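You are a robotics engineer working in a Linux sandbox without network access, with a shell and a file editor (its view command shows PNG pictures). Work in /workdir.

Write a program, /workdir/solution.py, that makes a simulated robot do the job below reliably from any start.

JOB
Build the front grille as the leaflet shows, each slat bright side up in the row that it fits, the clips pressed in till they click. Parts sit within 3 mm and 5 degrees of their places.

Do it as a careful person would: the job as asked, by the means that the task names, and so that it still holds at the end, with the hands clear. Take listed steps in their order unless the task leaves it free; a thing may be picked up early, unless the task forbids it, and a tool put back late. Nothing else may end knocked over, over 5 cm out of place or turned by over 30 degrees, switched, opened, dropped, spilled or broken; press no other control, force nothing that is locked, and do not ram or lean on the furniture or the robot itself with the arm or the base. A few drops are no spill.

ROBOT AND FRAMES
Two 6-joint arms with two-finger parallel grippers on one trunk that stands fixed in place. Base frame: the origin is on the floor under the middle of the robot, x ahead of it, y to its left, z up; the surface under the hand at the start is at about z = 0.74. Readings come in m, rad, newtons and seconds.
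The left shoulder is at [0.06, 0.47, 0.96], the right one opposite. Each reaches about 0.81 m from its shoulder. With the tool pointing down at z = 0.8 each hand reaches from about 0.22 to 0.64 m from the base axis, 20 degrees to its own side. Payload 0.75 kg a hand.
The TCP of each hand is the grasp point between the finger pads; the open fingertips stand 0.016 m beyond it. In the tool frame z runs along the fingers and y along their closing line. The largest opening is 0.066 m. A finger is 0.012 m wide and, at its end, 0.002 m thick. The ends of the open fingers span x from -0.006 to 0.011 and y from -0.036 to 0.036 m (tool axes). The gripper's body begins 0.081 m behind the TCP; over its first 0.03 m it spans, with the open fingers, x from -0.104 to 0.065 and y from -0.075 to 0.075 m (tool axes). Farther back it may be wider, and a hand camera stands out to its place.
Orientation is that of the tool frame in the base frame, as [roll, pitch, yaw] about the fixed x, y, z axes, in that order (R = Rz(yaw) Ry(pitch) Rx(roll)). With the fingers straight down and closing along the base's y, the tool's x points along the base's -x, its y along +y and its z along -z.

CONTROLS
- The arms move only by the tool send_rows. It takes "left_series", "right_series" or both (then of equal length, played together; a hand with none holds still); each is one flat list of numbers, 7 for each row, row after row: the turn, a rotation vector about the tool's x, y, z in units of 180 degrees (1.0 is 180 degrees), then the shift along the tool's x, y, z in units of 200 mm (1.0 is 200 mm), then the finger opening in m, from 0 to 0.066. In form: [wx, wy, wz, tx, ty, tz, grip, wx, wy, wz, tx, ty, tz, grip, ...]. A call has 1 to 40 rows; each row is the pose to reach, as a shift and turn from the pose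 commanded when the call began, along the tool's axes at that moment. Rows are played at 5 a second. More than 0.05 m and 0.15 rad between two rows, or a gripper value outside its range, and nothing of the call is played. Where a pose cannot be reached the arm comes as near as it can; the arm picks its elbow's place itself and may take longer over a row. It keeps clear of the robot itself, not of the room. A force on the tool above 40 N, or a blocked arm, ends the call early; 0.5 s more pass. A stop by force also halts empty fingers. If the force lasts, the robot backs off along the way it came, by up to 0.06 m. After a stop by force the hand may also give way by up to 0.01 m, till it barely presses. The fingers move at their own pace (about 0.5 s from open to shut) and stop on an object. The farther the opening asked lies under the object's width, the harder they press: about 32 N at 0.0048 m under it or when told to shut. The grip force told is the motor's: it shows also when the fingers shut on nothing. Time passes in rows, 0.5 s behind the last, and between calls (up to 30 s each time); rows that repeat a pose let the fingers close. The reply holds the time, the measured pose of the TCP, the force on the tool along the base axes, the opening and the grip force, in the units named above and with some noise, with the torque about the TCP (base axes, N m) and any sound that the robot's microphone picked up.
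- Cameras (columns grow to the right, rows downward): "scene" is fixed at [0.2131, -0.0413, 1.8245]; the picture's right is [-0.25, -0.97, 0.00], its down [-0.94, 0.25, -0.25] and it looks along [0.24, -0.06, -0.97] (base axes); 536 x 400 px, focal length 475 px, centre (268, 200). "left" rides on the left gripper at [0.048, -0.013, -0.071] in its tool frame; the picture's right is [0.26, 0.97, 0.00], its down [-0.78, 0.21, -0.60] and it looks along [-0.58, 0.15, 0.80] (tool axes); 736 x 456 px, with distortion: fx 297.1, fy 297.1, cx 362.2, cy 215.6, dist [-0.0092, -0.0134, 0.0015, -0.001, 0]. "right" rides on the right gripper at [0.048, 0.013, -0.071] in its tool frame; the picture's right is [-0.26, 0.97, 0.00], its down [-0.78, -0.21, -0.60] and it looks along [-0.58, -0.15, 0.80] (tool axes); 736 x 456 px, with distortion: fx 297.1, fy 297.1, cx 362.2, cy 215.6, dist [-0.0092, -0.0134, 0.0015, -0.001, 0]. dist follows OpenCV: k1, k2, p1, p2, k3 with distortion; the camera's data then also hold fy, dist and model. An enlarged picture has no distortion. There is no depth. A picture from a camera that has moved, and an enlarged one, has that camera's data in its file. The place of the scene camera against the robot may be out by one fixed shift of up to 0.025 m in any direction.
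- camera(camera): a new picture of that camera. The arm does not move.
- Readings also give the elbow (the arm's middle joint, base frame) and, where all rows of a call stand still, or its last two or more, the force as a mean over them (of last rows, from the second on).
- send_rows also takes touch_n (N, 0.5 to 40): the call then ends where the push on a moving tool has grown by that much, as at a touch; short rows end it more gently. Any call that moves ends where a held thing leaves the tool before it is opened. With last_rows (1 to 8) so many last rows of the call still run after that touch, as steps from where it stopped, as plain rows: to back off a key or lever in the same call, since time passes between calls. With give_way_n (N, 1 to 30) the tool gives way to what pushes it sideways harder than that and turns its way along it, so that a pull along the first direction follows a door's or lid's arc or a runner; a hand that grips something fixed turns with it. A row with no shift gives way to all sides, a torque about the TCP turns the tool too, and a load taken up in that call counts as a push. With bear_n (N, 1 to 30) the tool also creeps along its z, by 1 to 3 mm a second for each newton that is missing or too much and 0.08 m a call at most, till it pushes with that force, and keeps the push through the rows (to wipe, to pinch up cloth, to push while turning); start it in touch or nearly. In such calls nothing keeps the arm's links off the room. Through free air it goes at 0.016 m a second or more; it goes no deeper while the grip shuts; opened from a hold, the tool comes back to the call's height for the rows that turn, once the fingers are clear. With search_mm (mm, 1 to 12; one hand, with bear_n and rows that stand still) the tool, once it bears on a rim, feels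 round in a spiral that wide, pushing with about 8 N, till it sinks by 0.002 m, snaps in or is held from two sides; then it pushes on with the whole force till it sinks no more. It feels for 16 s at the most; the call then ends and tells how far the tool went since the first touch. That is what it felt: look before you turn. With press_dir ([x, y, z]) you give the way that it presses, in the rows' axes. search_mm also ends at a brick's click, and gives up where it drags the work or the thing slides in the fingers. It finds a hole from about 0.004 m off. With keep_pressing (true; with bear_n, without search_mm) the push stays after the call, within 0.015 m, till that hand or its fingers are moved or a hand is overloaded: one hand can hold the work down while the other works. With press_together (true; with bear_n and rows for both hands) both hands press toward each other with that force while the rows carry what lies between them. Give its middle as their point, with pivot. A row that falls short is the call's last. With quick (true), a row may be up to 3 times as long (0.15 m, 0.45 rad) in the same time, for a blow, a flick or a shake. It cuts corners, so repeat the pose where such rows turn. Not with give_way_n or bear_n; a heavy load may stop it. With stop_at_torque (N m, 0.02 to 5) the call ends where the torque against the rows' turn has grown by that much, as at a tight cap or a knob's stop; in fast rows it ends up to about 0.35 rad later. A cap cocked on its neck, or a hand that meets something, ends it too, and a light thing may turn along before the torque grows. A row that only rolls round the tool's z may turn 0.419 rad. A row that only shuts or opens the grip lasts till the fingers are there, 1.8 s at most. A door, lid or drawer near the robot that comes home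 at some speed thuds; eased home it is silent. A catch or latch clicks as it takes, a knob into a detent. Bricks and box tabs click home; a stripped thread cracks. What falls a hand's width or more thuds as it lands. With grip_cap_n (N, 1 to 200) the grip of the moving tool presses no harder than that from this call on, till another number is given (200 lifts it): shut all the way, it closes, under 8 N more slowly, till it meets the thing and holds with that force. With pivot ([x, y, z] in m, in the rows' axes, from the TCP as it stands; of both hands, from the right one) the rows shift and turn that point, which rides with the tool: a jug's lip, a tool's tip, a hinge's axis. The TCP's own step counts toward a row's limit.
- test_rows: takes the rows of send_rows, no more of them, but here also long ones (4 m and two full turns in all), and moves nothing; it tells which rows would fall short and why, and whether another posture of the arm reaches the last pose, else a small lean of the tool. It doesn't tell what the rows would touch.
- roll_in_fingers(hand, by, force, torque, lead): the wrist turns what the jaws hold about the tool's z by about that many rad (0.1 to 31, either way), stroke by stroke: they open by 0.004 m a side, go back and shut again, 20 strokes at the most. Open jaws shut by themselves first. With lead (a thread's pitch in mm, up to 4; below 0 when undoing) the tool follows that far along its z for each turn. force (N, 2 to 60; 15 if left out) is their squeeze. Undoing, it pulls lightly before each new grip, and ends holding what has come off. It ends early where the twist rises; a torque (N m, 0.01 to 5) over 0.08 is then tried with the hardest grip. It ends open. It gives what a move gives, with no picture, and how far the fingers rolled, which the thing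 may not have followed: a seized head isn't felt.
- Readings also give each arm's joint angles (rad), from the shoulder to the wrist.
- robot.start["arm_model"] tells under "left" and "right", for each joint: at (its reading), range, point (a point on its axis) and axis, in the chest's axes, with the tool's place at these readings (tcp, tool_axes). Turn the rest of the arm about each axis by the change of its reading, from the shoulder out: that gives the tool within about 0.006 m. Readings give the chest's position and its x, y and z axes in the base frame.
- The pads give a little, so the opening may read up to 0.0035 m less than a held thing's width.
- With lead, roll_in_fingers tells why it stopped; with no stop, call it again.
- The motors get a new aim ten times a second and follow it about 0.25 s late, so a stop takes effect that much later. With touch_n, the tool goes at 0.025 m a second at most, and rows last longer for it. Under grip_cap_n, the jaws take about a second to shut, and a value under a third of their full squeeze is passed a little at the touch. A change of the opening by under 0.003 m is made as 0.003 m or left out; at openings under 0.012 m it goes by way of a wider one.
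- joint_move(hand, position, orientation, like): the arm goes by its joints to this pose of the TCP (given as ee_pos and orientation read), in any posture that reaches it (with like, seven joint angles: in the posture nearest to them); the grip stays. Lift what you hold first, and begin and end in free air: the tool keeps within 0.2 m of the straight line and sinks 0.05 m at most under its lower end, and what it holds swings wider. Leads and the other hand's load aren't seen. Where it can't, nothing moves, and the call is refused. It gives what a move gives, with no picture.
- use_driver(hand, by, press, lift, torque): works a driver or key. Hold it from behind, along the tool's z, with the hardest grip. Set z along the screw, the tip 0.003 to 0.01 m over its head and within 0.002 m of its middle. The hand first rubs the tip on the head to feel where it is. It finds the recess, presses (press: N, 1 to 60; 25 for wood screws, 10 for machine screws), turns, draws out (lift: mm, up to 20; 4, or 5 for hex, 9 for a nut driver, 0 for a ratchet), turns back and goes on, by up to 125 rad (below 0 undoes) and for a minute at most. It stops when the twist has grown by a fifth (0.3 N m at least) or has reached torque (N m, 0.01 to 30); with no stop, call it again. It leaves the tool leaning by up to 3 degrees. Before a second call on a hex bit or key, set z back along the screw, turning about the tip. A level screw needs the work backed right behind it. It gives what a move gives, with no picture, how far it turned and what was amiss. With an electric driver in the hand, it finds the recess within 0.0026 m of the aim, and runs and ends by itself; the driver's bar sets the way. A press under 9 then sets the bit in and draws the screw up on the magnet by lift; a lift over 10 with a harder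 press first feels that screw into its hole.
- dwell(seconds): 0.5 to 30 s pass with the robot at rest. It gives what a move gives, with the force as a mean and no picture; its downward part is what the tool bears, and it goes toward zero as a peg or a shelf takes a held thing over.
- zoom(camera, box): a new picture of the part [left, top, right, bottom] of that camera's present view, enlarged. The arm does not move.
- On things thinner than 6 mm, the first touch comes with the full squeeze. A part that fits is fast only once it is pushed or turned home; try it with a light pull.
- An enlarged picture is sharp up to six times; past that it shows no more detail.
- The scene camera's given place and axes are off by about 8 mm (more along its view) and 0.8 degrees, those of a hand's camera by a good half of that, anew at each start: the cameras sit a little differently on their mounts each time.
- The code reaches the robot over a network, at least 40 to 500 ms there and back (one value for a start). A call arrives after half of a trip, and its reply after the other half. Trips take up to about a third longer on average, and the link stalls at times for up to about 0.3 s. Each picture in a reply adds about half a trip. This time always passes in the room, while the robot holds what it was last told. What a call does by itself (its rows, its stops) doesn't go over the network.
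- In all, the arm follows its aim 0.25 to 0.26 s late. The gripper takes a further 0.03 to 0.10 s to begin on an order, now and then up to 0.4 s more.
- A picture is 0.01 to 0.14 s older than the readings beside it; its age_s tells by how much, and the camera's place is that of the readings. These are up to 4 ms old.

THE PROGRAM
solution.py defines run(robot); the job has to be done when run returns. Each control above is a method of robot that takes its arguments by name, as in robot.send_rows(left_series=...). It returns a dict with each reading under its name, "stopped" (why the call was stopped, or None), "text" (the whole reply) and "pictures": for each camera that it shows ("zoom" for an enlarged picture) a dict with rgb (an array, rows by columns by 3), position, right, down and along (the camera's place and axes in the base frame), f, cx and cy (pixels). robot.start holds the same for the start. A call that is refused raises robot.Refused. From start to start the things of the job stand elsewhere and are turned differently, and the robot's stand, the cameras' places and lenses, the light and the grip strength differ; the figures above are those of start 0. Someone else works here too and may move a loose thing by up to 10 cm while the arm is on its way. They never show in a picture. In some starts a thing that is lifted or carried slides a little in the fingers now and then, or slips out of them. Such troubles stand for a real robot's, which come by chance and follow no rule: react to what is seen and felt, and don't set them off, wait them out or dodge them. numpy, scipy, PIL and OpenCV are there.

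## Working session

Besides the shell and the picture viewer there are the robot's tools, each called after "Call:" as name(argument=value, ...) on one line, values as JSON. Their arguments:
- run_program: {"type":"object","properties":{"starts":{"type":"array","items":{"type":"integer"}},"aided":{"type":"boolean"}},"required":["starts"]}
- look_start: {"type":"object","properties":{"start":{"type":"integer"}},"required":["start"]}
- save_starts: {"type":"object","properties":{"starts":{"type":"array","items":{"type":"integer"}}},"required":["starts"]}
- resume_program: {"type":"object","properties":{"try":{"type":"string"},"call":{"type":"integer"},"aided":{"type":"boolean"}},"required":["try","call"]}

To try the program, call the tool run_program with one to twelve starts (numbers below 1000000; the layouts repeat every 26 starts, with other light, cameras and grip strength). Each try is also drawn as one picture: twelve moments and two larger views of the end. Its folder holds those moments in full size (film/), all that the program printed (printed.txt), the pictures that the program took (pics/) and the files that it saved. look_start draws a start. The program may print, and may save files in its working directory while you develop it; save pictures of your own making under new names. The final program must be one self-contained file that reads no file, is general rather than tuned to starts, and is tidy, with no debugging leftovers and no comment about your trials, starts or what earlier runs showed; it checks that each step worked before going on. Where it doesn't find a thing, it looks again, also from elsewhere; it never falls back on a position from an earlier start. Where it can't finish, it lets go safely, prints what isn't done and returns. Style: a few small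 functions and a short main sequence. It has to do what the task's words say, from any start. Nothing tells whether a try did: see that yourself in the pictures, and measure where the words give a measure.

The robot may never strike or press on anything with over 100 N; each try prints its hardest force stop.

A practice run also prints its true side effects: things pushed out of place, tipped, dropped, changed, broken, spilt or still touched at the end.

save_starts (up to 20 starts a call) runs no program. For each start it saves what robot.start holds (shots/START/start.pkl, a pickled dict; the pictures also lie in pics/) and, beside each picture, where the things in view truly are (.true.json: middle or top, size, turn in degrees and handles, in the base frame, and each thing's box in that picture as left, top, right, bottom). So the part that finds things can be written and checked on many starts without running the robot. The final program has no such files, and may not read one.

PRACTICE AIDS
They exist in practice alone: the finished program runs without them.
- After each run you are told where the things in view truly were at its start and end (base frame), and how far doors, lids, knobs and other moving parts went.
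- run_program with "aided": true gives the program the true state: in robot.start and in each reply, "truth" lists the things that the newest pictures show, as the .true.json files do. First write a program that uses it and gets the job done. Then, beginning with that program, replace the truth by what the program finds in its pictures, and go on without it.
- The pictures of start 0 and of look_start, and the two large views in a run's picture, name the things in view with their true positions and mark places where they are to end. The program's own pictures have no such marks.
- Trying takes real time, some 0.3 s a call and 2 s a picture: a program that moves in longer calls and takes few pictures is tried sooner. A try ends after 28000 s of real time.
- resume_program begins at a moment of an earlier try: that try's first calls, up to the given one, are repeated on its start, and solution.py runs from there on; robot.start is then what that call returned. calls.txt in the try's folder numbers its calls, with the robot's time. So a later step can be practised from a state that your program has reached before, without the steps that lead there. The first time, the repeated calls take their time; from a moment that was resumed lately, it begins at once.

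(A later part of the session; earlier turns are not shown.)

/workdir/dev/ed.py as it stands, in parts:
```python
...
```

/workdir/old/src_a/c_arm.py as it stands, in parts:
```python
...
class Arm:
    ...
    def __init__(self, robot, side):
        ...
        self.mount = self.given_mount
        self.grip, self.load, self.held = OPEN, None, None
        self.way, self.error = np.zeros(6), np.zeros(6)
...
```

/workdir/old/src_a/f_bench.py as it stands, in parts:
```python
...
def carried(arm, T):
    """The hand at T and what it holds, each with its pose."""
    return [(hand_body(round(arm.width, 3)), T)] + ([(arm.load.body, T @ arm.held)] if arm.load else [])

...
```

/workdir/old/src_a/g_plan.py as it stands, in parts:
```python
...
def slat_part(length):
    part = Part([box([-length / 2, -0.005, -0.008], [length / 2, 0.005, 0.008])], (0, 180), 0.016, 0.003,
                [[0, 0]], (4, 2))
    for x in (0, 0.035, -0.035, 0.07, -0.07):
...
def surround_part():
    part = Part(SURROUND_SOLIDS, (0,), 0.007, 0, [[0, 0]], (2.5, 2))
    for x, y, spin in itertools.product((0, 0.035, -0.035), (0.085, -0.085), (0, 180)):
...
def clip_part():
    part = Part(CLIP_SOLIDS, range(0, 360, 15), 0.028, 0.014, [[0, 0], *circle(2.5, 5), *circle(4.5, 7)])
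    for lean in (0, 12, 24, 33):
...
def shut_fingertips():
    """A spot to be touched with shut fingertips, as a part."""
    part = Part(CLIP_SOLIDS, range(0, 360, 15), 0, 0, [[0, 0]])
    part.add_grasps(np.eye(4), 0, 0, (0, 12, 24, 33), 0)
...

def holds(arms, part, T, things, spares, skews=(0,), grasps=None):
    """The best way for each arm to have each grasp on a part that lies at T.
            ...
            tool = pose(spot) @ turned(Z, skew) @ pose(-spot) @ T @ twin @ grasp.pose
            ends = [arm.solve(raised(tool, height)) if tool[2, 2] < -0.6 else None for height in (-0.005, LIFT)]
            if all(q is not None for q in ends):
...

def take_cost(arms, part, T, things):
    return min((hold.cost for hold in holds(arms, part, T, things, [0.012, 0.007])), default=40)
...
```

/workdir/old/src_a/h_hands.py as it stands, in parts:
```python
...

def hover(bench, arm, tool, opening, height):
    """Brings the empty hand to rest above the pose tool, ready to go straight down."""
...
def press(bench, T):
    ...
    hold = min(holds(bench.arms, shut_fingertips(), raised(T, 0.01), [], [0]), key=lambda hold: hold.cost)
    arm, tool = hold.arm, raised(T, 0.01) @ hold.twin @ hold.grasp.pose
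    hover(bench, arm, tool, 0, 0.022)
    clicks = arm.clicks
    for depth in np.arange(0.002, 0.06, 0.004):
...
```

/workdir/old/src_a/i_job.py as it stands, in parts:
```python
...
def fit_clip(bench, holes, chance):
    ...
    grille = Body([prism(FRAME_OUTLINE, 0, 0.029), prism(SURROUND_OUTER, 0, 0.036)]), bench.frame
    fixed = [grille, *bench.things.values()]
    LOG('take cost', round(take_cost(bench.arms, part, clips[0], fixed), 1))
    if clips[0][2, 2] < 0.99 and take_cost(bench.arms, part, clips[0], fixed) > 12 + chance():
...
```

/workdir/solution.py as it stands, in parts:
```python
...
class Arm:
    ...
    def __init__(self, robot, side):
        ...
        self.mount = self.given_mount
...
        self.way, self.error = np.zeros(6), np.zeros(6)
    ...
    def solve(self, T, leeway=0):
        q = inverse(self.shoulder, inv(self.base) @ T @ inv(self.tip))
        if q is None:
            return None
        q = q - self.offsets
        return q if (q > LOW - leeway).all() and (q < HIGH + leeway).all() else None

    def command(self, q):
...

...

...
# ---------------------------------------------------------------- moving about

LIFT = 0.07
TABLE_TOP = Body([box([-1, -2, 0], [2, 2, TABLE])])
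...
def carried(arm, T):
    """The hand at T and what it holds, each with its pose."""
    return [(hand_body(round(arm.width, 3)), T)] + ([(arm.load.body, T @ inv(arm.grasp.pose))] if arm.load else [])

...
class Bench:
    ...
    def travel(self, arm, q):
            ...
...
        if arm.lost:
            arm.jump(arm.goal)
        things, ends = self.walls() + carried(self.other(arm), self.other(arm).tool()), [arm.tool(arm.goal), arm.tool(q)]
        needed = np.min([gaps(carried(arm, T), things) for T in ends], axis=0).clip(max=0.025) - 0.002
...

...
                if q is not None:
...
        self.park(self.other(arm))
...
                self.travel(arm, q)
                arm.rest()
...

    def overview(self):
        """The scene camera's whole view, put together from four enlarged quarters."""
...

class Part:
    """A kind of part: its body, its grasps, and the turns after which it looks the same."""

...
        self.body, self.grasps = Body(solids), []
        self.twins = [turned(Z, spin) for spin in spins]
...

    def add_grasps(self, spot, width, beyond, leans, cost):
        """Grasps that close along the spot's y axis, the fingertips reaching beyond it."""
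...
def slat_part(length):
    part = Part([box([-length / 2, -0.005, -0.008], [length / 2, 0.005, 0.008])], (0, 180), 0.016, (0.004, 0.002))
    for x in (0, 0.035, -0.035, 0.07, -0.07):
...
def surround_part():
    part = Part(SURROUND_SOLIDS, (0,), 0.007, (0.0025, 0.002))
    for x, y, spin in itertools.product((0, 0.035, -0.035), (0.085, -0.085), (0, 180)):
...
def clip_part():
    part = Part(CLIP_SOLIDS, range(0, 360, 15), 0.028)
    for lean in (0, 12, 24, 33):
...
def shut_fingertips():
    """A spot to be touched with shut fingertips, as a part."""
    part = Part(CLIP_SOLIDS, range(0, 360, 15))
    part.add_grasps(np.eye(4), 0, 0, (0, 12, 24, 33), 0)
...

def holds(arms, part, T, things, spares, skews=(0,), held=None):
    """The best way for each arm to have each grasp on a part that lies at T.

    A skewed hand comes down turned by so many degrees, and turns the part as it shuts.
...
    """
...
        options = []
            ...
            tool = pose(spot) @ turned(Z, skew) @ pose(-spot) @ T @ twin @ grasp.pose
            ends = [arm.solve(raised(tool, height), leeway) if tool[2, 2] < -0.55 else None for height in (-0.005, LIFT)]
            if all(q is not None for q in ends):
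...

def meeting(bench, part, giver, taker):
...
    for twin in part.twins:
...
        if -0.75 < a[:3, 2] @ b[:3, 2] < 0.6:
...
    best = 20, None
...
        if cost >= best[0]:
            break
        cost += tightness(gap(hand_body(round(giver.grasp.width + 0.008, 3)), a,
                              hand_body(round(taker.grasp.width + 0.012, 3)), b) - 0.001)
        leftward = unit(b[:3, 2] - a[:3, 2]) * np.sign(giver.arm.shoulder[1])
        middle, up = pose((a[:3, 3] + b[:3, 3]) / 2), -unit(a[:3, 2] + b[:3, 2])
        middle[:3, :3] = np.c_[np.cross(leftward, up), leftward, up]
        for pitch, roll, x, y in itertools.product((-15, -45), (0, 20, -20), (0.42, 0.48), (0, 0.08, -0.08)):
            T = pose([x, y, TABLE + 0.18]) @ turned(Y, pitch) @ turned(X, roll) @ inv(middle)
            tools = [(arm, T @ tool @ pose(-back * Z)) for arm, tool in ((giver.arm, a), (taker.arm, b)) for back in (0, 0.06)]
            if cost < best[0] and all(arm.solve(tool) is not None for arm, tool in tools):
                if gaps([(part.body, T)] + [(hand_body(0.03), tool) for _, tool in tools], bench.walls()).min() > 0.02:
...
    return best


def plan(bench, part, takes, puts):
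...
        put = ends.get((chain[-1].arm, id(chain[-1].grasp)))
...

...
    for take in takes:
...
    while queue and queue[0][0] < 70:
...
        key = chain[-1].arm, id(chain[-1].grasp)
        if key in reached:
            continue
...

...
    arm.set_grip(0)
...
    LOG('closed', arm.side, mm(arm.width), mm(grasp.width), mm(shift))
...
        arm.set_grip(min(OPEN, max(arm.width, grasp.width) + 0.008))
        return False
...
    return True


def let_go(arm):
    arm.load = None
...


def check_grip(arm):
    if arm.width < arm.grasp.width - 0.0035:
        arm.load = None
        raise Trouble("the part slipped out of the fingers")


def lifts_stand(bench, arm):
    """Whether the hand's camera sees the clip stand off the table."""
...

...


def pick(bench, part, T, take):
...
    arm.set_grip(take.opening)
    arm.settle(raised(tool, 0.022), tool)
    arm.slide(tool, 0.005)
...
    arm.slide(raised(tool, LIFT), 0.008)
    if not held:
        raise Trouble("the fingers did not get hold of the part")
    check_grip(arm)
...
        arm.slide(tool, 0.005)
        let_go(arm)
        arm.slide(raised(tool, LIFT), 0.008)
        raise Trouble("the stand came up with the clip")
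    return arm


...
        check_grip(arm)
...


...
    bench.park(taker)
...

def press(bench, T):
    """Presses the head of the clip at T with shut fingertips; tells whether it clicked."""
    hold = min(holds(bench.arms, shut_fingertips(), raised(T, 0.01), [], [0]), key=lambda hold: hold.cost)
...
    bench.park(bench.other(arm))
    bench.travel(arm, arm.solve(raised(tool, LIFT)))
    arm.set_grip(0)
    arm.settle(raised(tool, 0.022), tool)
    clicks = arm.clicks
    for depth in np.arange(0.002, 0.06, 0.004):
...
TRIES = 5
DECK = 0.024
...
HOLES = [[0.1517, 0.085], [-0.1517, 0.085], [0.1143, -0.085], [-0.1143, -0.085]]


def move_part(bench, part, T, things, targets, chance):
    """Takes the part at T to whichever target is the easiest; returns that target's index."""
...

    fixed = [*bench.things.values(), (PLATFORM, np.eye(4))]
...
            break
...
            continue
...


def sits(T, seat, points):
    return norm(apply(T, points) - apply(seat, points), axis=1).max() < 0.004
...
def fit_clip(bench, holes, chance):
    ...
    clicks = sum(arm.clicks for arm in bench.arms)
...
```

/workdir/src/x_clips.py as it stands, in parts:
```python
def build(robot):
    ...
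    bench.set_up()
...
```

```bash
cd /workdir && mkdir -p old && cp -r src old/src_a && python3 - <<'E'
import sys; sys.path.insert(0,'dev')
from ed import *
# ---- planning
cut('g_',"class Part:","    def add_grasps",'''class Part:
    """A kind of part: its body, its grasps, and the turns after which it looks the same."""

    def __init__(self, solids, spins, entry=0.0, sway=(0, 0)):
        self.body, self.grasps = Body(solids), []
        self.twins = [turned(Z, spin) for spin in spins]
        self.entry, self.sway, self.is_clip = entry, sway, solids is CLIP_SOLIDS

''')
sub('g_',"(0, 180), 0.016, 0.003,\n                [[0, 0]], (4, 2))","(0, 180), 0.016, (0.004, 0.002))")
sub('g_',"0.007, 0, [[0, 0]], (2.5, 2))","0.007, (0.0025, 0.002))")
sub('g_',"range(0, 360, 15), 0.028, 0.014, [[0, 0], *circle(2.5, 5), *circle(4.5, 7)])","range(0, 360, 15), 0.028)")
sub('g_',"range(0, 360, 15), 0, 0, [[0, 0]])","range(0, 360, 15))")
cut('g_',"def take_cost(","def meeting(","")
sub('g_',"skews=(0,), grasps=None):","skews=(0,), held=None):")
sub('g_',"""    A skewed hand comes down turned by so many degrees, and turns the part as it shuts.
    \"\"\"
    found = []
    for arm, grasp in itertools.product(arms, grasps or part.grasps):""","""    A skewed hand comes down turned by so many degrees, and turns the part as it shuts.
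    With held, that grasp alone counts, and the joints may come closer to their limits.
    \"\"\"
    found, leeway = [], LEEWAY / 2 if held else 0
    for arm, grasp in itertools.product(arms, [held] if held else part.grasps):""")
sub('g_',"ends = [arm.solve(raised(tool, height)) if tool[2, 2] < -0.6 else None","ends = [arm.solve(raised(tool, height), leeway) if tool[2, 2] < -0.55 else None")
cut('g_',"def meeting(",None,'''def meeting(bench, part, giver, taker):
    """Where one hand can pass the part to the other: the cost, and the poses of both hands."""
    a, options = giver.grasp.pose, []
    for twin in part.twins:
        b = twin @ taker.grasp.pose
        if -0.75 < a[:3, 2] @ b[:3, 2] < 0.6:
            options.append((2 * abs(a[:3, 1] @ b[:3, 1]), b))
    best = 20, None
    for cost, b in sorted(options, key=lambda option: option[0]):
        if cost >= best[0]:
            break
        cost += tightness(gap(hand_body(round(giver.grasp.width + 0.008, 3)), a,
                              hand_body(round(taker.grasp.width + 0.012, 3)), b) - 0.001)
        leftward = unit(b[:3, 2] - a[:3, 2]) * np.sign(giver.arm.shoulder[1])
        middle, up = pose((a[:3, 3] + b[:3, 3]) / 2), -unit(a[:3, 2] + b[:3, 2])
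        middle[:3, :3] = np.c_[np.cross(leftward, up), leftward, up]
        for pitch, roll, x, y in itertools.product((-15, -45), (0, 20, -20), (0.42, 0.48), (0, 0.08, -0.08)):
            T = pose([x, y, TABLE + 0.18]) @ turned(Y, pitch) @ turned(X, roll) @ inv(middle)
            tools = [(arm, T @ tool @ pose(-back * Z)) for arm, tool in ((giver.arm, a), (taker.arm, b)) for back in (0, 0.06)]
            if cost < best[0] and all(arm.solve(tool) is not None for arm, tool in tools):
                if gaps([(part.body, T)] + [(hand_body(0.03), tool) for _, tool in tools], bench.walls()).min() > 0.02:
                    best = cost, (T @ a, T @ b)
    return best


def plan(bench, part, takes, puts):
    """The cheapest chain of holds from a take, by way of hand-overs, to a put; empty if there is none."""
    def offer(cost, chain):
        put = ends.get((chain[-1].arm, id(chain[-1].grasp)))
        heapq.heappush(queue, (cost + min(put.cost if put else np.inf, 8 + least), next(order), cost, chain))

    ends = {(put.arm, id(put.grasp)): put for put in sorted(puts, key=lambda put: -put.cost)}
    least, queue, order, reached = min((put.cost for put in puts), default=np.inf), [], itertools.count(), set()
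    for take in takes:
        offer(take.cost, [take])
    while queue and queue[0][0] < 70:
        total, _, cost, chain = heapq.heappop(queue)
        key = chain[-1].arm, id(chain[-1].grasp)
        if key in reached:
            continue
        if chain[-1].tool is None:
            extra, tools = meeting(bench, part, *chain[-2:])
            if tools:
                offer(cost + extra, chain[:-1] + [chain[-1]._replace(tool=tools)])
        elif key in ends and cost + ends[key].cost <= total:
            LOG('plan', round(total, 1), *['%s %s %d c%.1f %s;' % (h.arm.side[0], mm(apply(h.grasp.pose, TIP)), np.degrees(np.arccos(-h.grasp.pose[2, 2])), h.cost, h.opening) for h in chain + [ends[key]]])
            return chain + [ends[key]]
        else:
            reached.add(key)
            for grasp in part.grasps:
                offer(cost + 8 + grasp.cost, chain + [Hold(bench.other(key[0]), grasp, None, None, 0)])
    return []
''')
# ---- arm
sub('c_',"self.grip, self.load, self.held = OPEN, None, None","self.grip, self.load, self.grasp = OPEN, None, None")
sub('f_',"T @ arm.held)]","T @ inv(arm.grasp.pose))]")
sub('f_','''        if arm.lost:
            arm.jump(arm.goal)
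''','''        if q is None:
            raise Trouble(f"a pose is out of the {arm.side} arm's reach")
        if arm.lost:
            arm.jump(arm.goal)
''')
sub('f_',"    def overview(self):",'''    def side_views(self, arm):
        """Enlarged views by the scene camera of the fingers from the side, against the bare table."""
        scene, options = self.scene, []
        dark = cv2.dilate(np.nan_to_num(blackness(scene), nan=1), np.ones((41, 41)))
        points = grid([0.36, -0.6], [0.53, 0.61], TABLE + 0.19, 0.08)
        for point in points[scene.sample(dark, scene.project(points)) < 0.3]:
            for spin, tilt, side in itertools.product(range(0, 360, 30), (0, 15, 30), (90, -90)):
                q = arm.solve(axes_along(point, scene.T[:3, 3] - point) @ turned(X, spin) @ turned(Y, -tilt) @ turned(Z, side))
                if q is not None:
                    options.append((tilt / 15 + 0.4 * norm(q - arm.goal) + 5 * max(0, q[4] - 1.5), q))
        self.park(self.other(arm))
        options.sort(key=lambda option: option[0])
        for _, q in options:
            if norm(q - arm.goal) > 0.6 and self.is_free(arm, q):
                self.travel(arm, q)
                arm.rest()
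                size = np.array(scene.light.shape[::-1]) / 2
                middle = np.clip(scene.project(arm.tool()[:3, 3]) / 2, size / 11, size * 10 / 11)
                window = np.r_[middle - size / 12, middle + size / 12].round()
                yield View(self.robot.zoom(camera="scene", box=window.tolist())["pictures"]["zoom"], scene.T)

    def overview(self):''')
# ---- vision
open(path('e_'),'a').write('''

def measure_held(view, tool, width, held):
    """Where a clip lies in the fingers, from a side view, and the share of its outline that bears this out."""
    def red(view):
        return view.rgb[..., 0]

    fingers = finger_solids(width)
    tool, share = fit_outline(tool, [view.without(tool @ held, CLIP_SOLIDS, 12)], lambda view, T: silhouette(view, T, fingers),
                              red, [0.005] * 3 + [0.02] * 3, (30, 12, 4, 3), 0.002)
    return tool, share
''')
# ---- handling
cut('h_',"def close_on(","def lifts_stand(",'''def close_on(arm, part, tool, grasp):
    """Shuts the fingers for a grasp meant for the pose tool; the pads centre the part, the rest stays."""
    arm.set_grip(0)
    held = inv(grasp.pose)
    shift = step_to(held, inv(arm.tool()) @ tool @ held)
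    LOG('closed', arm.side, mm(arm.width), mm(grasp.width), mm(shift))
    if not -0.0035 < arm.width - grasp.width < 0.004:
        arm.set_grip(min(OPEN, max(arm.width, grasp.width) + 0.008))
        return False
    arm.load, arm.grasp = part, grasp._replace(pose=inv(stepped(held, shift * [1, 0, 1, 0, 1, 0])))
    return True


def let_go(arm):
    arm.load = None
    arm.set_grip(max(arm.width, arm.grasp.width) + 0.009)


def check_grip(arm):
    if arm.width < arm.grasp.width - 0.0035:
        arm.load = None
        raise Trouble("the part slipped out of the fingers")


''')
cut('h_',"def hover(","def press(",'''def approach(bench, arm, tool):
    """Brings the empty hand, open, to where its camera sees what the pose tool is meant for."""
    q = arm.solve(raised(tool, 0.04) @ pose(-0.05 * Z), LEEWAY / 2)
    return bench.look_from(arm, arm.solve(raised(tool, LIFT), LEEWAY) if q is None else q)


def pick(bench, part, T, take):
    arm, view = take.arm, approach(bench, take.arm, take.tool)
    seen, share = fit_outline(T, [view], lambda view, T: silhouette(view, T, part.body.solids),
                              lambda view: view.rgb[..., 0] if part.is_clip else view.warmth,
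                              [0.002] * 3 + [0] * 3, (10, 4, 3, 3), 0.0015 if part.is_clip else 0.004)
    LOG('confirm', round(share, 2), mm((seen - T)[:3, 3]))
    OUT.setdefault('confirm', []).append((len(arm.robot.log), part.body.solids, T, seen))
    tool = pose((seen - T)[:3, 3] * (share > 0.5)) @ take.tool
    arm.set_grip(take.opening)
    arm.settle(raised(tool, 0.022), tool)
    arm.slide(tool, 0.005)
    held = not arm.lost and arm.make_good() < 0.004 and close_on(arm, part, tool, take.grasp)
    arm.slide(raised(tool, LIFT), 0.008)
    if not held:
        raise Trouble("the fingers did not get hold of the part")
    check_grip(arm)
    if part.is_clip and lifts_stand(bench, arm):
        arm.slide(tool, 0.005)
        let_go(arm)
        arm.slide(raised(tool, LIFT), 0.008)
        raise Trouble("the stand came up with the clip")
    return arm


def inspect_clip(bench, arm):
    """Makes known how the clip lies in the fingers."""
    for view in itertools.islice(bench.side_views(arm), 2):
        check_grip(arm)
        OUT.setdefault('side', []).append((len(arm.robot.log), arm.tool(), arm.width, inv(arm.grasp.pose)))


def hand_over(bench, giver, hold):
    part, taker, (giving, taking) = giver.load, hold.arm, hold.tool
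    bench.park(taker)
    bench.travel(giver, giver.solve(giving))
    giver.rest()
    check_grip(giver)
    tool = giver.tool() @ inv(giving) @ taking
    taker.set_grip(hold.grasp.width + 0.012)
    bench.travel(taker, taker.solve(tool @ pose(-0.06 * Z), LEEWAY))
    taker.settle(tool @ pose(-0.022 * Z), tool)
    taker.slide(tool, 0.005)
    missing = taker.make_good()
    giver.take(taker.reply)
    held = not taker.lost and missing < 0.004 and close_on(taker, part, giver.tool() @ inv(giving) @ taking, hold.grasp)
    leaver = giver if held else taker
    if held:
        let_go(giver)
    leaver.slide(leaver.tool(leaver.goal) @ pose(-0.05 * Z), 0.008)
    bench.park(leaver)
    if not held:
        raise Trouble("the other hand did not get hold of the part")
    return taker


def lower(arm, tool):
    """Lowers the held part, swaying it past the edges, till it is blocked; returns what is missing."""
    part, trace = arm.load, []
    corners = itertools.cycle(rectangle(*part.sway) @ (tool @ inv(arm.grasp.pose))[:3, :2].T)
    missing = step_to(tool, arm.tool())[:3]
    for height in np.arange(part.entry + 0.001, -0.006, -0.003 if part.is_clip else -0.002):
        sway = (missing[2] > part.entry / 4) * np.clip((missing[2] - height) / 0.006, 1, 1.5)
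        arm.slide(pose(sway * next(corners) + height * Z) @ tool, 0.003)
        check_grip(arm)
        missing = step_to(tool, arm.tool())[:3]
        trace.append('%.1f,%.1f,%.1f' % tuple(mm(missing @ OUT['frame'][:3, :3] - part.is_clip * height * Z)))
        if missing[2] - height > (0.005 if part.is_clip else 0.012):
            break
    LOG('low', mm(missing[2]), *trace)
    return missing


def insert(bench, arm, tool):
    """Lowers the held part into its place and lets go, unless it is a clip that misses its hole."""
    bench.travel(arm, arm.solve(raised(tool, LIFT), LEEWAY))
    check_grip(arm)
    arm.settle(raised(tool, arm.load.entry + 0.006), tool)
    missing = lower(arm, tool)
    if not arm.load.is_clip or missing[2] < 0.014 and norm(missing[:2]) < 0.006:
        arm.slide(raised(tool, max(0, missing[2] - 0.003)))
        let_go(arm)
    arm.slide(raised(tool, LIFT), 0.008)


def set_down(bench, arm):
    """Lays what the hand holds, as flat as it can, on a bare spot of the table."""
    def lowered(tool):
        return raised(tool, TABLE + 0.001 - min(apply(T, body.points)[:, 2].min() for body, T in carried(arm, tool)))

    things = [*bench.things.values(), (Body(bench.grille), bench.frame), (PLATFORM, np.eye(4))]
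    taken, held = cv2.dilate(greyness(bench.scene), np.ones((25, 25))), inv(arm.grasp.pose)
    spots = grid([0.36, -0.64], [0.62, 0.66], 0, 0.04).reshape(-1, 3)
    flat = min((lowered(DOWN @ turned(Y, lean)) for lean in range(-39, 40, 3)),
               key=lambda tool: apply(tool @ held, arm.load.body.middle)[2] + 0.01 * tool[2, 2])
    for spot in spots[np.argsort(norm(spots - [0.46, 0.6 * arm.shoulder[1], 0], axis=1))]:
        for yaw in range(0, 360, 30):
            tool = pose(spot) @ turned(Z, yaw) @ flat
            above = arm.solve(raised(tool, LIFT))
            under = bench.scene.sample(taken, bench.scene.project(apply(tool @ held, arm.load.body.points))[None])
            if above is not None and arm.solve(tool) is not None and under.max() < 0.5 \\
                    and gaps(carried(arm, tool), things).min() > 0.03:
                bench.travel(arm, above)
                arm.slide(tool, 0.008)
                let_go(arm)
                arm.slide(raised(tool, LIFT), 0.008)
                return
    raise Trouble("there is no bare spot to lay the part on")


''')
sub('h_',"""    arm, tool = hold.arm, raised(T, 0.01) @ hold.twin @ hold.grasp.pose
    hover(bench, arm, tool, 0, 0.022)
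""","""    arm, tool = hold.arm, hold.tool
    bench.park(bench.other(arm))
    bench.travel(arm, arm.solve(raised(tool, LIFT)))
    arm.set_grip(0)
    arm.settle(raised(tool, 0.022), tool)
""")
cut('i_',"def move_part(","def sits(",'''def move_part(bench, part, T, things, targets, chance):
    """Takes the part at T to whichever target is the easiest; returns that target's index."""
    def puts(arms, held=None):
        return [put for target in targets for put in holds(arms, part, target, fixed + things[:1], [0.009], held=held)]

    fixed, ends = [*bench.things.values(), (PLATFORM, np.eye(4))], None
    skews = (0, 15, -15, 30, -30, 45, -45) if part.is_clip and T[2, 2] < 0.9 else (0,)
    takes = [take._replace(cost=take.cost + chance()) for take in holds(bench.arms, part, T, fixed + things, [0.012, 0.007], skews)]
    if not takes:
        raise Trouble("the part lies where no hand can take it")
    ends = puts(bench.arms)
    arm = pick(bench, part, T, (plan(bench, part, takes, ends) or sorted(takes, key=lambda take: take.cost))[0])
    taps = iter(TAPS)
    for _ in TAPS:
        if part.is_clip:
            inspect_clip(bench, arm)
        chain = plan(bench, part, [Hold(arm, arm.grasp, arm.tool(), None, 0)], ends + puts([arm], arm.grasp))
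        if not chain:
            break
        if len(chain) > 2:
            arm = hand_over(bench, arm, chain[1])
            continue
        insert(bench, arm, pose(next(taps)) @ chain[1].tool)
        if not arm.load:
            return np.argmin([norm((target - chain[1].tool)[:3, 3]) for target in targets])
    raise Trouble("the part does not get into its place")


''')
sub('i_',"fixed, ends = [*bench.things.values(), (PLATFORM, np.eye(4))], None","fixed = [*bench.things.values(), (PLATFORM, np.eye(4))]")
sub('i_',"DECK = 0.024\n","DECK = 0.024\nTAPS = np.insert([[0, 0], [0, 0], *circle(0.0022, 5), *circle(0.004, 7)], 2, 0, axis=1)\n")
cut('i_',"    fixed = [grille, *bench.things.values()]\n","    clicks = sum(","")
open('src/x_clips.py','w').write('''def build(robot):
    bench = Bench(robot)
    bench.set_up()
    SAVE(bench)
    attempt(bench, "the surround", lambda chance: fit_surround(bench, chance), lambda: surround_sits(bench))
    bench.grille.append(prism(SURROUND_OUTER, 0, 0.05))
    holes = list(HOLES)
    for count in range(1, 5):
        attempt(bench, f"clip {count}", lambda chance: fit_clip(bench, holes, chance),
                lambda: len(holes) == 4 - count and surround_sits(bench))
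    bench.park(*bench.arms)
TRIES = 3
'''+open('src/x_full.py').read())
E
grep -n "\.held\|\.twin\b\|slack\|\.taps" src/[a-w]_*.py; ./mk.sh clips; python3 -m pyflakes solution.py 2>&1 | head
```

```text
python3.13: No module named pyflakes
```

Call:
run_program(starts=[26,27,34,36,39,44], aided=true)

```text
start 26: the program ran to its end; ended at 930 s after 485 calls; force stops 0; side effects: none; picture: runs/033_start26/film.png
truly, at the start (base frame, m): grille frame middle [0.389, -0.149, 0.755], turned 94.0 degrees; shortest grille slat middle [0.495, 0.14, 0.76], turned 6.0 degrees; short grille slat middle [0.482, 0.259, 0.76], turned 6.0 degrees; medium grille slat middle [0.5, 0.1, 0.76], turned 6.0 degrees; long grille slat middle [0.491, 0.18, 0.76], turned 6.0 degrees; longest grille slat middle [0.486, 0.22, 0.76], turned 6.0 degrees; grille surround middle [0.455, -0.505, 0.747], turned -176.0 degrees; push clip middle [0.567, 0.02, 0.747], turned -119.0 degrees; push clip middle [0.57, -0.123, 0.766], turned -90.0 degrees; push clip middle [0.57, -0.195, 0.752], turned 171.0 degrees; push clip middle [0.646, -0.17, 0.747], turned -7.0 degrees; clip stand middle [0.57, -0.15, 0.757], turned -90.0 degrees; slat rest middle [0.491, 0.18, 0.746], turned 6.0 degrees; leaflet middle [0.824, -0.105, 0.873], turned -84.0 degrees
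truly, at the end (base frame, m): grille frame middle [0.389, -0.149, 0.755], turned 94.0 degrees; shortest grille slat middle [0.495, 0.14, 0.76], turned 6.0 degrees; short grille slat middle [0.482, 0.259, 0.76], turned 6.0 degrees; medium grille slat middle [0.5, 0.1, 0.76], turned 6.0 degrees; long grille slat middle [0.491, 0.18, 0.76], turned 6.0 degrees; longest grille slat middle [0.486, 0.22, 0.76], turned 6.0 degrees; grille surround middle [0.389, -0.149, 0.772], turned 94.0 degrees; push clip middle [0.526, -0.038, 0.747], turned 63.0 degrees; push clip middle [0.295, -0.003, 0.771], turned -56.0 degrees; push clip middle [0.574, -0.193, 0.752], turned -156.0 degrees; push clip middle [0.314, -0.306, 0.771], turned 29.0 degrees; clip stand middle [0.574, -0.148, 0.757], turned -90.0 degrees; leaflet middle [0.824, -0.105, 0.873], turned -84.0 degrees; slat rest middle [0.491, 0.18, 0.746], turned 6.0 degrees
NOT DONE clip 3 is not in place

start 27: the program ran to its end; ended at 699 s after 387 calls; force stops 0; side effects: none; picture: runs/033_start27/film.png
truly, at the start (base frame, m): grille frame middle [0.411, -0.13, 0.755], turned -92.0 degrees; shortest grille slat middle [0.44, 0.135, 0.76], turned 0.0 degrees; short grille slat middle [0.456, 0.309, 0.748], turned -174.0 degrees; medium grille slat middle [0.44, 0.095, 0.76], turned 0.0 degrees; long grille slat middle [0.44, 0.175, 0.76], turned 0.0 degrees; longest grille slat middle [0.44, 0.215, 0.76], turned 0.0 degrees; grille surround middle [0.466, -0.547, 0.747], turned -94.0 degrees; push clip middle [0.565, 0.005, 0.766], turned -89.0 degrees; push clip middle [0.569, -0.068, 0.752], turned 176.0 degrees; push clip middle [0.566, -0.105, 0.766], turned -89.0 degrees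; push clip middle [0.637, -0.249, 0.747], turned 51.0 degrees; slat rest middle [0.44, 0.175, 0.746], turned 0.0 degrees; clip stand middle [0.566, -0.077, 0.757], turned -89.0 degrees
truly, at the end (base frame, m): grille frame middle [0.412, -0.132, 0.755], turned -92.0 degrees; shortest grille slat middle [0.44, 0.135, 0.76], turned 0.0 degrees; short grille slat middle [0.456, 0.309, 0.748], turned -174.0 degrees; medium grille slat middle [0.44, 0.095, 0.76], turned 0.0 degrees; long grille slat middle [0.44, 0.175, 0.76], turned 0.0 degrees; longest grille slat middle [0.44, 0.215, 0.76], turned 0.0 degrees; grille surround middle [0.412, -0.132, 0.772], turned -92.0 degrees; push clip middle [0.503, 0.016, 0.771], turned -92.0 degrees; push clip middle [0.569, -0.072, 0.752], turned -125.0 degrees; push clip middle [0.332, -0.014, 0.771], turned -62.0 degrees; push clip middle [0.637, -0.249, 0.747], turned 51.0 degrees; clip stand middle [0.566, -0.078, 0.757], turned -90.0 degrees; leaflet middle [0.796, -0.131, 0.873], turned -92.0 degrees; slat rest middle [0.44, 0.175, 0.746], turned 0.0 degrees
NOT DONE clip 3 is not in place

start 34: the program ran to its end; ended at 1618 s after 666 calls; force stops 0; side effects: none; picture: runs/033_start34/film.png
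truly, at the start (base frame, m): grille frame middle [0.417, -0.087, 0.755], turned -84.0 degrees; shortest grille slat middle [0.522, 0.175, 0.76], turned 178.0 degrees; short grille slat middle [0.47, 0.396, 0.748], turned -27.0 degrees; medium grille slat middle [0.441, 0.151, 0.76], turned -1.0 degrees; long grille slat middle [0.442, 0.231, 0.76], turned -1.0 degrees; longest grille slat middle [0.442, 0.271, 0.76], turned -1.0 degrees; grille surround middle [0.648, -0.423, 0.747], turned 0.0 degrees; push clip middle [0.576, 0.012, 0.747], turned -93.0 degrees; push clip middle [0.636, -0.114, 0.752], turned -70.0 degrees; push clip middle [0.637, -0.136, 0.752], turned -18.0 degrees; push clip middle [0.625, -0.21, 0.752], turned 63.0 degrees; slat rest middle [0.442, 0.231, 0.746], turned -1.0 degrees
truly, at the end (base frame, m): grille frame middle [0.417, -0.088, 0.755], turned -84.0 degrees; shortest grille slat middle [0.522, 0.175, 0.76], turned 178.0 degrees; short grille slat middle [0.47, 0.396, 0.748], turned -27.0 degrees; medium grille slat middle [0.441, 0.151, 0.76], turned -1.0 degrees; long grille slat middle [0.442, 0.231, 0.76], turned -1.0 degrees; longest grille slat middle [0.442, 0.271, 0.76], turned -1.0 degrees; grille surround middle [0.417, -0.088, 0.772], turned -84.0 degrees; push clip middle [0.484, 0.073, 0.771], turned 78.0 degrees; push clip middle [0.518, -0.229, 0.771], turned -159.0 degrees; push clip middle [0.345, -0.211, 0.771], turned 28.0 degrees; push clip middle [0.319, 0.016, 0.771], turned -130.0 degrees

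start 36: the program ran to its end; ended at 490 s after 232 calls; force stops 0; side effects: none; picture: runs/033_start36/film.png
truly, at the start (base frame, m): grille frame middle [0.385, 0.045, 0.755], turned -81.0 degrees; shortest grille slat middle [0.477, 0.347, 0.76], turned -6.0 degrees; short grille slat middle [0.43, 0.524, 0.748], turned 2.0 degrees; medium grille slat middle [0.473, 0.308, 0.76], turned -6.0 degrees; long grille slat middle [0.481, 0.387, 0.76], turned -6.0 degrees; longest grille slat middle [0.485, 0.427, 0.76], turned -6.0 degrees; grille surround middle [0.476, -0.414, 0.747], turned 11.0 degrees; push clip middle [0.599, 0.155, 0.747], turned 83.0 degrees; push clip middle [0.603, 0.054, 0.752], turned -177.0 degrees; push clip middle [0.613, -0.018, 0.766], turned -86.0 degrees; push clip middle [0.617, -0.073, 0.766], turned -86.0 degrees; slat rest middle [0.481, 0.387, 0.746], turned -6.0 degrees
truly, at the end (base frame, m): grille frame middle [0.386, 0.047, 0.755], turned -82.0 degrees; shortest grille slat middle [0.477, 0.347, 0.76], turned -6.0 degrees; short grille slat middle [0.43, 0.524, 0.748], turned 2.0 degrees; medium grille slat middle [0.473, 0.308, 0.76], turned -6.0 degrees; long grille slat middle [0.481, 0.387, 0.76], turned -6.0 degrees; longest grille slat middle [0.485, 0.427, 0.76], turned -6.0 degrees; grille surround middle [0.386, 0.047, 0.772], turned -81.0 degrees; push clip middle [0.597, 0.155, 0.747], turned 128.0 degrees; push clip middle [0.547, 0.048, 0.752], turned 126.0 degrees; push clip middle [0.611, -0.021, 0.766], turned -65.0 degrees; push clip middle [0.651, -0.06, 0.766], turned -45.0 degrees; clip stand middle [0.591, -0.002, 0.757], turned -45.0 degrees; leaflet middle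 [0.799, 0.078, 0.873], turned -77.0 degrees; slat rest middle [0.481, 0.387, 0.746], turned -6.0 degrees
NOT DONE clip 1 is not in place

start 39: the program ran to its end; ended at 1030 s after 485 calls; force stops 0; side effects: none; picture: runs/033_start39/film.png
truly, at the start (base frame, m): grille frame middle [0.414, 0.022, 0.755], turned 77.0 degrees; shortest grille slat middle [0.49, 0.385, 0.76], turned 0.0 degrees; short grille slat middle [0.49, 0.505, 0.76], turned 0.0 degrees; medium grille slat middle [0.49, 0.345, 0.76], turned 0.0 degrees; long grille slat middle [0.49, 0.425, 0.76], turned 0.0 degrees; longest grille slat middle [0.49, 0.465, 0.76], turned 0.0 degrees; grille surround middle [0.475, -0.321, 0.747], turned -172.0 degrees; push clip middle [0.604, 0.241, 0.747], turned -50.0 degrees; push clip middle [0.62, 0.127, 0.766], turned -90.0 degrees; push clip middle [0.618, 0.057, 0.752], turned 7.0 degrees; push clip middle [0.609, -0.03, 0.747], turned 60.0 degrees; slat rest middle [0.49, 0.425, 0.746], turned 0.0 degrees; clip stand middle [0.62, 0.1, 0.757], turned -90.0 degrees
truly, at the end (base frame, m): grille frame middle [0.414, 0.021, 0.755], turned 77.0 degrees; shortest grille slat middle [0.49, 0.385, 0.76], turned 0.0 degrees; short grille slat middle [0.49, 0.505, 0.76], turned 0.0 degrees; medium grille slat middle [0.49, 0.345, 0.76], turned 0.0 degrees; long grille slat middle [0.49, 0.425, 0.76], turned 0.0 degrees; longest grille slat middle [0.49, 0.465, 0.76], turned 0.0 degrees; grille surround middle [0.414, 0.021, 0.772], turned 77.0 degrees; push clip middle [0.298, -0.109, 0.771], turned 65.0 degrees; push clip middle [0.522, 0.114, 0.771], turned -102.0 degrees; push clip middle [0.364, 0.187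, 0.771], turned -33.0 degrees; push clip middle [0.472, -0.109, 0.771], turned 134.0 degrees

start 44: the program ran to its end; ended at 1087 s after 516 calls; force stops 0; side effects: none; picture: runs/033_start44/film.png
truly, at the start (base frame, m): grille frame middle [0.398, 0.045, 0.755], turned -88.0 degrees; shortest grille slat middle [0.433, 0.332, 0.76], turned 7.0 degrees; short grille slat middle [0.418, 0.451, 0.76], turned 7.0 degrees; medium grille slat middle [0.531, 0.276, 0.745], turned -175.0 degrees; long grille slat middle [0.428, 0.372, 0.76], turned 7.0 degrees; longest grille slat middle [0.423, 0.411, 0.76], turned 7.0 degrees; grille surround middle [0.479, -0.412, 0.747], turned -10.0 degrees; push clip middle [0.572, 0.074, 0.752], turned -23.0 degrees; push clip middle [0.573, 0.038, 0.766], turned -78.0 degrees; push clip middle [0.585, 0.004, 0.752], turned -153.0 degrees; push clip middle [0.595, -0.07, 0.766], turned -78.0 degrees; slat rest middle [0.428, 0.372, 0.746], turned 7.0 degrees; clip stand middle [0.578, 0.011, 0.757], turned -78.0 degrees
truly, at the end (base frame, m): grille frame middle [0.398, 0.046, 0.755], turned -88.0 degrees; shortest grille slat middle [0.433, 0.332, 0.76], turned 7.0 degrees; short grille slat middle [0.418, 0.451, 0.76], turned 7.0 degrees; medium grille slat middle [0.531, 0.276, 0.745], turned -175.0 degrees; long grille slat middle [0.428, 0.372, 0.76], turned 7.0 degrees; longest grille slat middle [0.423, 0.411, 0.76], turned 7.0 degrees; grille surround middle [0.398, 0.046, 0.772], turned -88.0 degrees; push clip middle [0.574, 0.089, 0.747], turned 14.0 degrees; push clip middle [0.309, 0.157, 0.771], turned 126.0 degrees; push clip middle [0.455, 0.081, 0.751], turned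 176.0 degrees; push clip middle [0.488, -0.103, 0.771], turned -63.0 degrees; clip stand middle [0.565, 0.01, 0.757], turned -63.0 degrees; leaflet middle [0.763, 0.02, 0.873], turned -91.0 degrees; slat rest middle [0.428, 0.372, 0.746], turned 7.0 degrees
NOT DONE clip 3 is not in place
```

```bash
cd /workdir && python3 dev/sm.py 33; dev/lg.sh 33 36 'settle|around|things|calibrated|fingers 0|fingers 1|clip 0|frame 0|frame 1' 100 999
```

```text
26 0 | S@89 p0/0 p0/0 | c1@133 p1/0 p0/0 click | c2@204 p5/0 p1/0 click | c3@269 p15/0 p2/0 p2/0 p2/0 p2/0 p2/0 NOCLICK NOCLICK NOCLICK T(the clip does not click) | c3'@429 p20/1 T(the fingers did not get hold of the p) | c3''@457 p17/1 T(the fingers did not get hold of the p)
    NOT DONE clip 3 is not in place
27 1 | S@88 p0/0 p0/0 | c1@130 p1/0 p1/0 click | c2@197 p3/0 p1/0 p1/0 p1/0 click | c3@303 p31/2 T(the fingers did not get hold of the p) | c3'@331 p37/2 T(the fingers did not get hold of the p) | c3''@359 p33/2 T(the fingers did not get hold of the p)
    NOT DONE clip 3 is not in place
34 8 | S@89 p1/0 p1/0 | c1@132 p13/0 p6/0 p6/0 p6/0 p6/0 p6/0 p6/0 click | c2@274 p4/0 p1/0 p1/0 p1/0 p1/0 p1/0 p1/0 p1/0 p1/0 p1/0 p1/0 click | c3@480 p11/0 STOP(the held thing left the tool; th) T(the part slipped out of the fingers) | c3'@508 p6/0 p1/0 p1/0 click | c4@593 p4/0 p2/0 click
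    
36 10 | S@88 p1/0 p1/0 | c1@134 p8/0 T(the stand came up with the clip) | c1'@168 p10/0 T(the stand came up with the clip) | c1''@200 p12/0 T(the stand came up with the clip)
    NOT DONE clip 1 is not in place
39 13 | S@89 p1/0 p1/0 | c1@135 p2/0 p1/0 click | c2@203 p12/0 T(the fingers did not get hold of the p) | c2'@231 p14/0 T(the fingers did not get hold of the p) | c2''@259 p14/0 p1/0 click | c3@329 p4/0 p2/0 click | c4@397 p4/0 p1/0 p1/0 click
    
44 18 | S@88 p1/0 p1/0 | c1@132 p3/0 T(the stand came up with the clip) | c1'@165 p3/0 p1/0 click | c2@234 p3/0 p1/0 click | c3@302 p12/0 p1/0 NOCLICK NOCLICK NOCLICK T(the clip does not click) | c3'@399 p2/0 p1/0 NOCLICK NOCLICK NOCLICK T(the clip does not click) | c3''@488 p18/1 T(the fingers did not get hold of the p)
    NOT DONE clip 3 is not in place
100 surround 0.96 [-0. -2.6 -0.9 4.2 0.2 -7.9]
100 plan 0.6 r [0. -85. 7.] 0 c0.0 0.032; r [0. -85. 7.] 0 c0.6 0.029;
103 confirm 0.73 [0.3 -0.2 0.4]
111 make good [0.2 -0.6 1.4] [0.3 1. 1.6]
112 closed right 19.5 20.0 [-0.5 0.7 -1.9 -1.4 -1.3 -1.1]
113 plan 0.6 r [-0.5 -85. 5.1] 0 c0.0 None; r [-0.5 -85. 5.1] 0 c0.6 0.029;
113 travel right 0.04 0.01 0.008
124 low -0.6 1.2,2.9,10.6 -3.0,1.7,7.3 -4.2,-2.2,4.2 0.6,0.1,3.7 0.7,0.4,2.0 -2.1,1.5,0.3 -2.5,1.7,-0.6
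134 surround 0.79 [0.9 1.3 -0.9 -2.4 -4.3 -4.8]
134 SEATED [0.1 -1.1 -1.7 -0.8]
134 ===== clip 1 0
139 travel left 0.04 0.01 0.002
142 travel left 0.04 0.01 0.002
145 travel left 0.04 0.01 0.0121
150 clip 1.0 0.9 [627.3 -22.3 32.5] [-0. -0. 1.]
150 plan 8.2 r [2.7 0. 2.] 42 c4.5 0.029; r [2.7 0. 2.] 42 c3.8 0.026;
153 confirm 0.72 [2.7 0.6 -3.2]
160 make good [0.1 -0.9 -0.6] [0.1 -0.9 -0.6]
161 closed right 20.1 17.0 [-0.1 -1.1 0.2 2.7 -1.3 -6.7]
163 stand 0.09 0.58
166 TROUBLE the stand came up with the clip
168 ===== clip 1 1
173 travel left 0.04 0.01 0.002
176 travel left 0.04 0.01 0.002
179 travel left 0.04 0.01 0.0121
184 clip 1.0 0.87 [624.7 -24.1 32.3] [-0. -0. 1.]
184 plan 10.0 r [2.7 0. 2.] 42 c6.3 0.029; r [2.7 0. 2.] 42 c3.8 0.026;
187 confirm 0.59 [3.6 2.9 -5.4]
192 make good [0.6 0. 1.] [0.6 0. 1.]
193 closed right 16.7 17.0 [-0.1 -0.7 -0.5 4.3 2.8 0.9]
195 stand 0.0 0.8
198 TROUBLE the stand came up with the clip
200 ===== clip 1 2
205 travel left 0.04 0.01 0.002
208 travel left 0.04 0.01 0.002
211 travel left 0.04 0.01 0.0121
216 clip 1.0 0.91 [625.2 -24.9 32.2] [-0. -0. 1.]
216 plan 11.6 r [2.7 0. 2.] 42 c7.8 0.029; r [2.7 0. 2.] 42 c3.8 0.026;
219 confirm 0.62 [3.4 2.8 -4.8]
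224 make good [0.6 -0.3 -0.2] [0.6 -0.3 -0.2]
225 closed right 16.5 17.0 [1.5 -0.9 -0.1 2.6 3.7 2.4]
227 stand 0.0 0.74
230 TROUBLE the stand came up with the clip
```

```bash
cd /workdir/dev && cat > c1.py <<'E'
from lib import *
ims=[];lab=[]
for s in map(int,sys.argv[2:]):
    V,o=runviews(int(sys.argv[1]),s)
    for c,solids,T,seen in o['confirm']:
        if len(solids)!=2: continue
        v=next(v for v in V if v.call==c); u=np.int32(v.project(T[:3,3])); k=2
        im=np.pad(gam(v.rgb),((99,99),(99,99),(0,0)))[u[1]+44:u[1]+154,u[0]+44:u[0]+154]; im=cv2.resize(im,None,fx=k,fy=k,interpolation=cv2.INTER_CUBIC)
        for P,col in ((T,(0,255,0)),(seen,(255,0,0))):
            for p in v.project(apply(P,along(*silhouette(v,P,solids),0.002)[0])):
                cv2.circle(im,tuple(np.int32((p-u+55.5)*k)),1,col,-1)
        ims.append(im); lab.append('%d %d %s'%(s,c,mm((seen-T)[:3,3]).round().astype(int)))
mont(ims,7,g=1,labels=lab)
E
python3 c1.py 33 26 27 34 36 39 44
```

```text
(no output)
```

View /workdir/tmp/m.png

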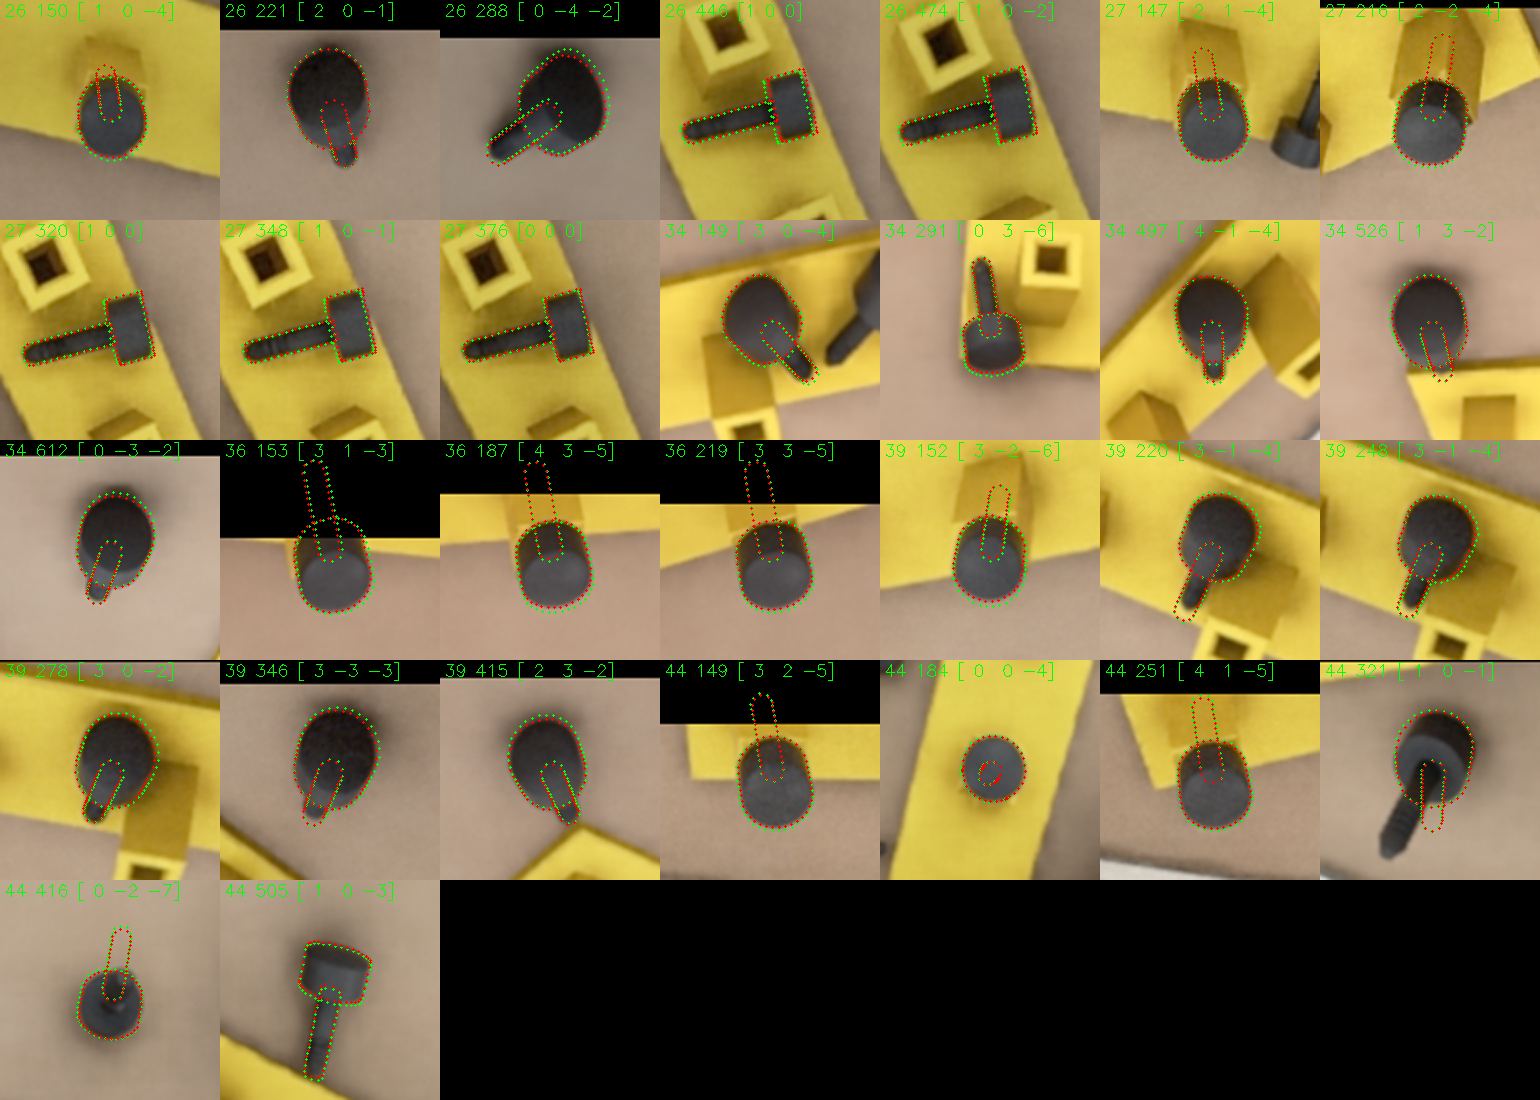

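```bash
cd /workdir/dev && cat > c2.py <<'E'
from lib import *
def sides(n,s):
    V,o=runviews(n,s,kinds=('scene',))
    return [(next(v for v in V if v.call==c),tool,w,held) for c,tool,w,held in o.get('side',[])]
def overlay(v,items,at,k=2,half=70):
    u=np.int32(v.project(at)); P=200
    im=np.pad(gam(v.rgb,0.5),((P,P),(P,P),(0,0)))[u[1]+P-half:u[1]+P+half,u[0]+P-half:u[0]+P+half]; im=cv2.resize(im,None,fx=k,fy=k,interpolation=cv2.INTER_CUBIC)
    for T,solids,col in items:
        for p in v.project(apply(T,along(*silhouette(v,T,solids),0.002)[0])):
            cv2.circle(im,tuple(np.int32((p-u+half+.5)*k)),1,col,-1)
    return im
if __name__=='__main__':
    ims=[];lab=[]
    for s in map(int,sys.argv[2:]):
        for v,tool,w,held in sides(int(sys.argv[1]),s)[:6]:
            T,share=measure_held(v,tool,w,held)
            ims.append(overlay(v,[(T,finger_solids(w),(0,255,0)),(T@held,CLIP_SOLIDS,(255,0,0))],apply(T,TIP),1.5,85)); lab.append('%d %d %.2f'%(s,v.call,share))
    mont(ims,6,g=1,labels=lab)
E
python3 c2.py 33 26 27 34 39
```

```text
(no output)
```

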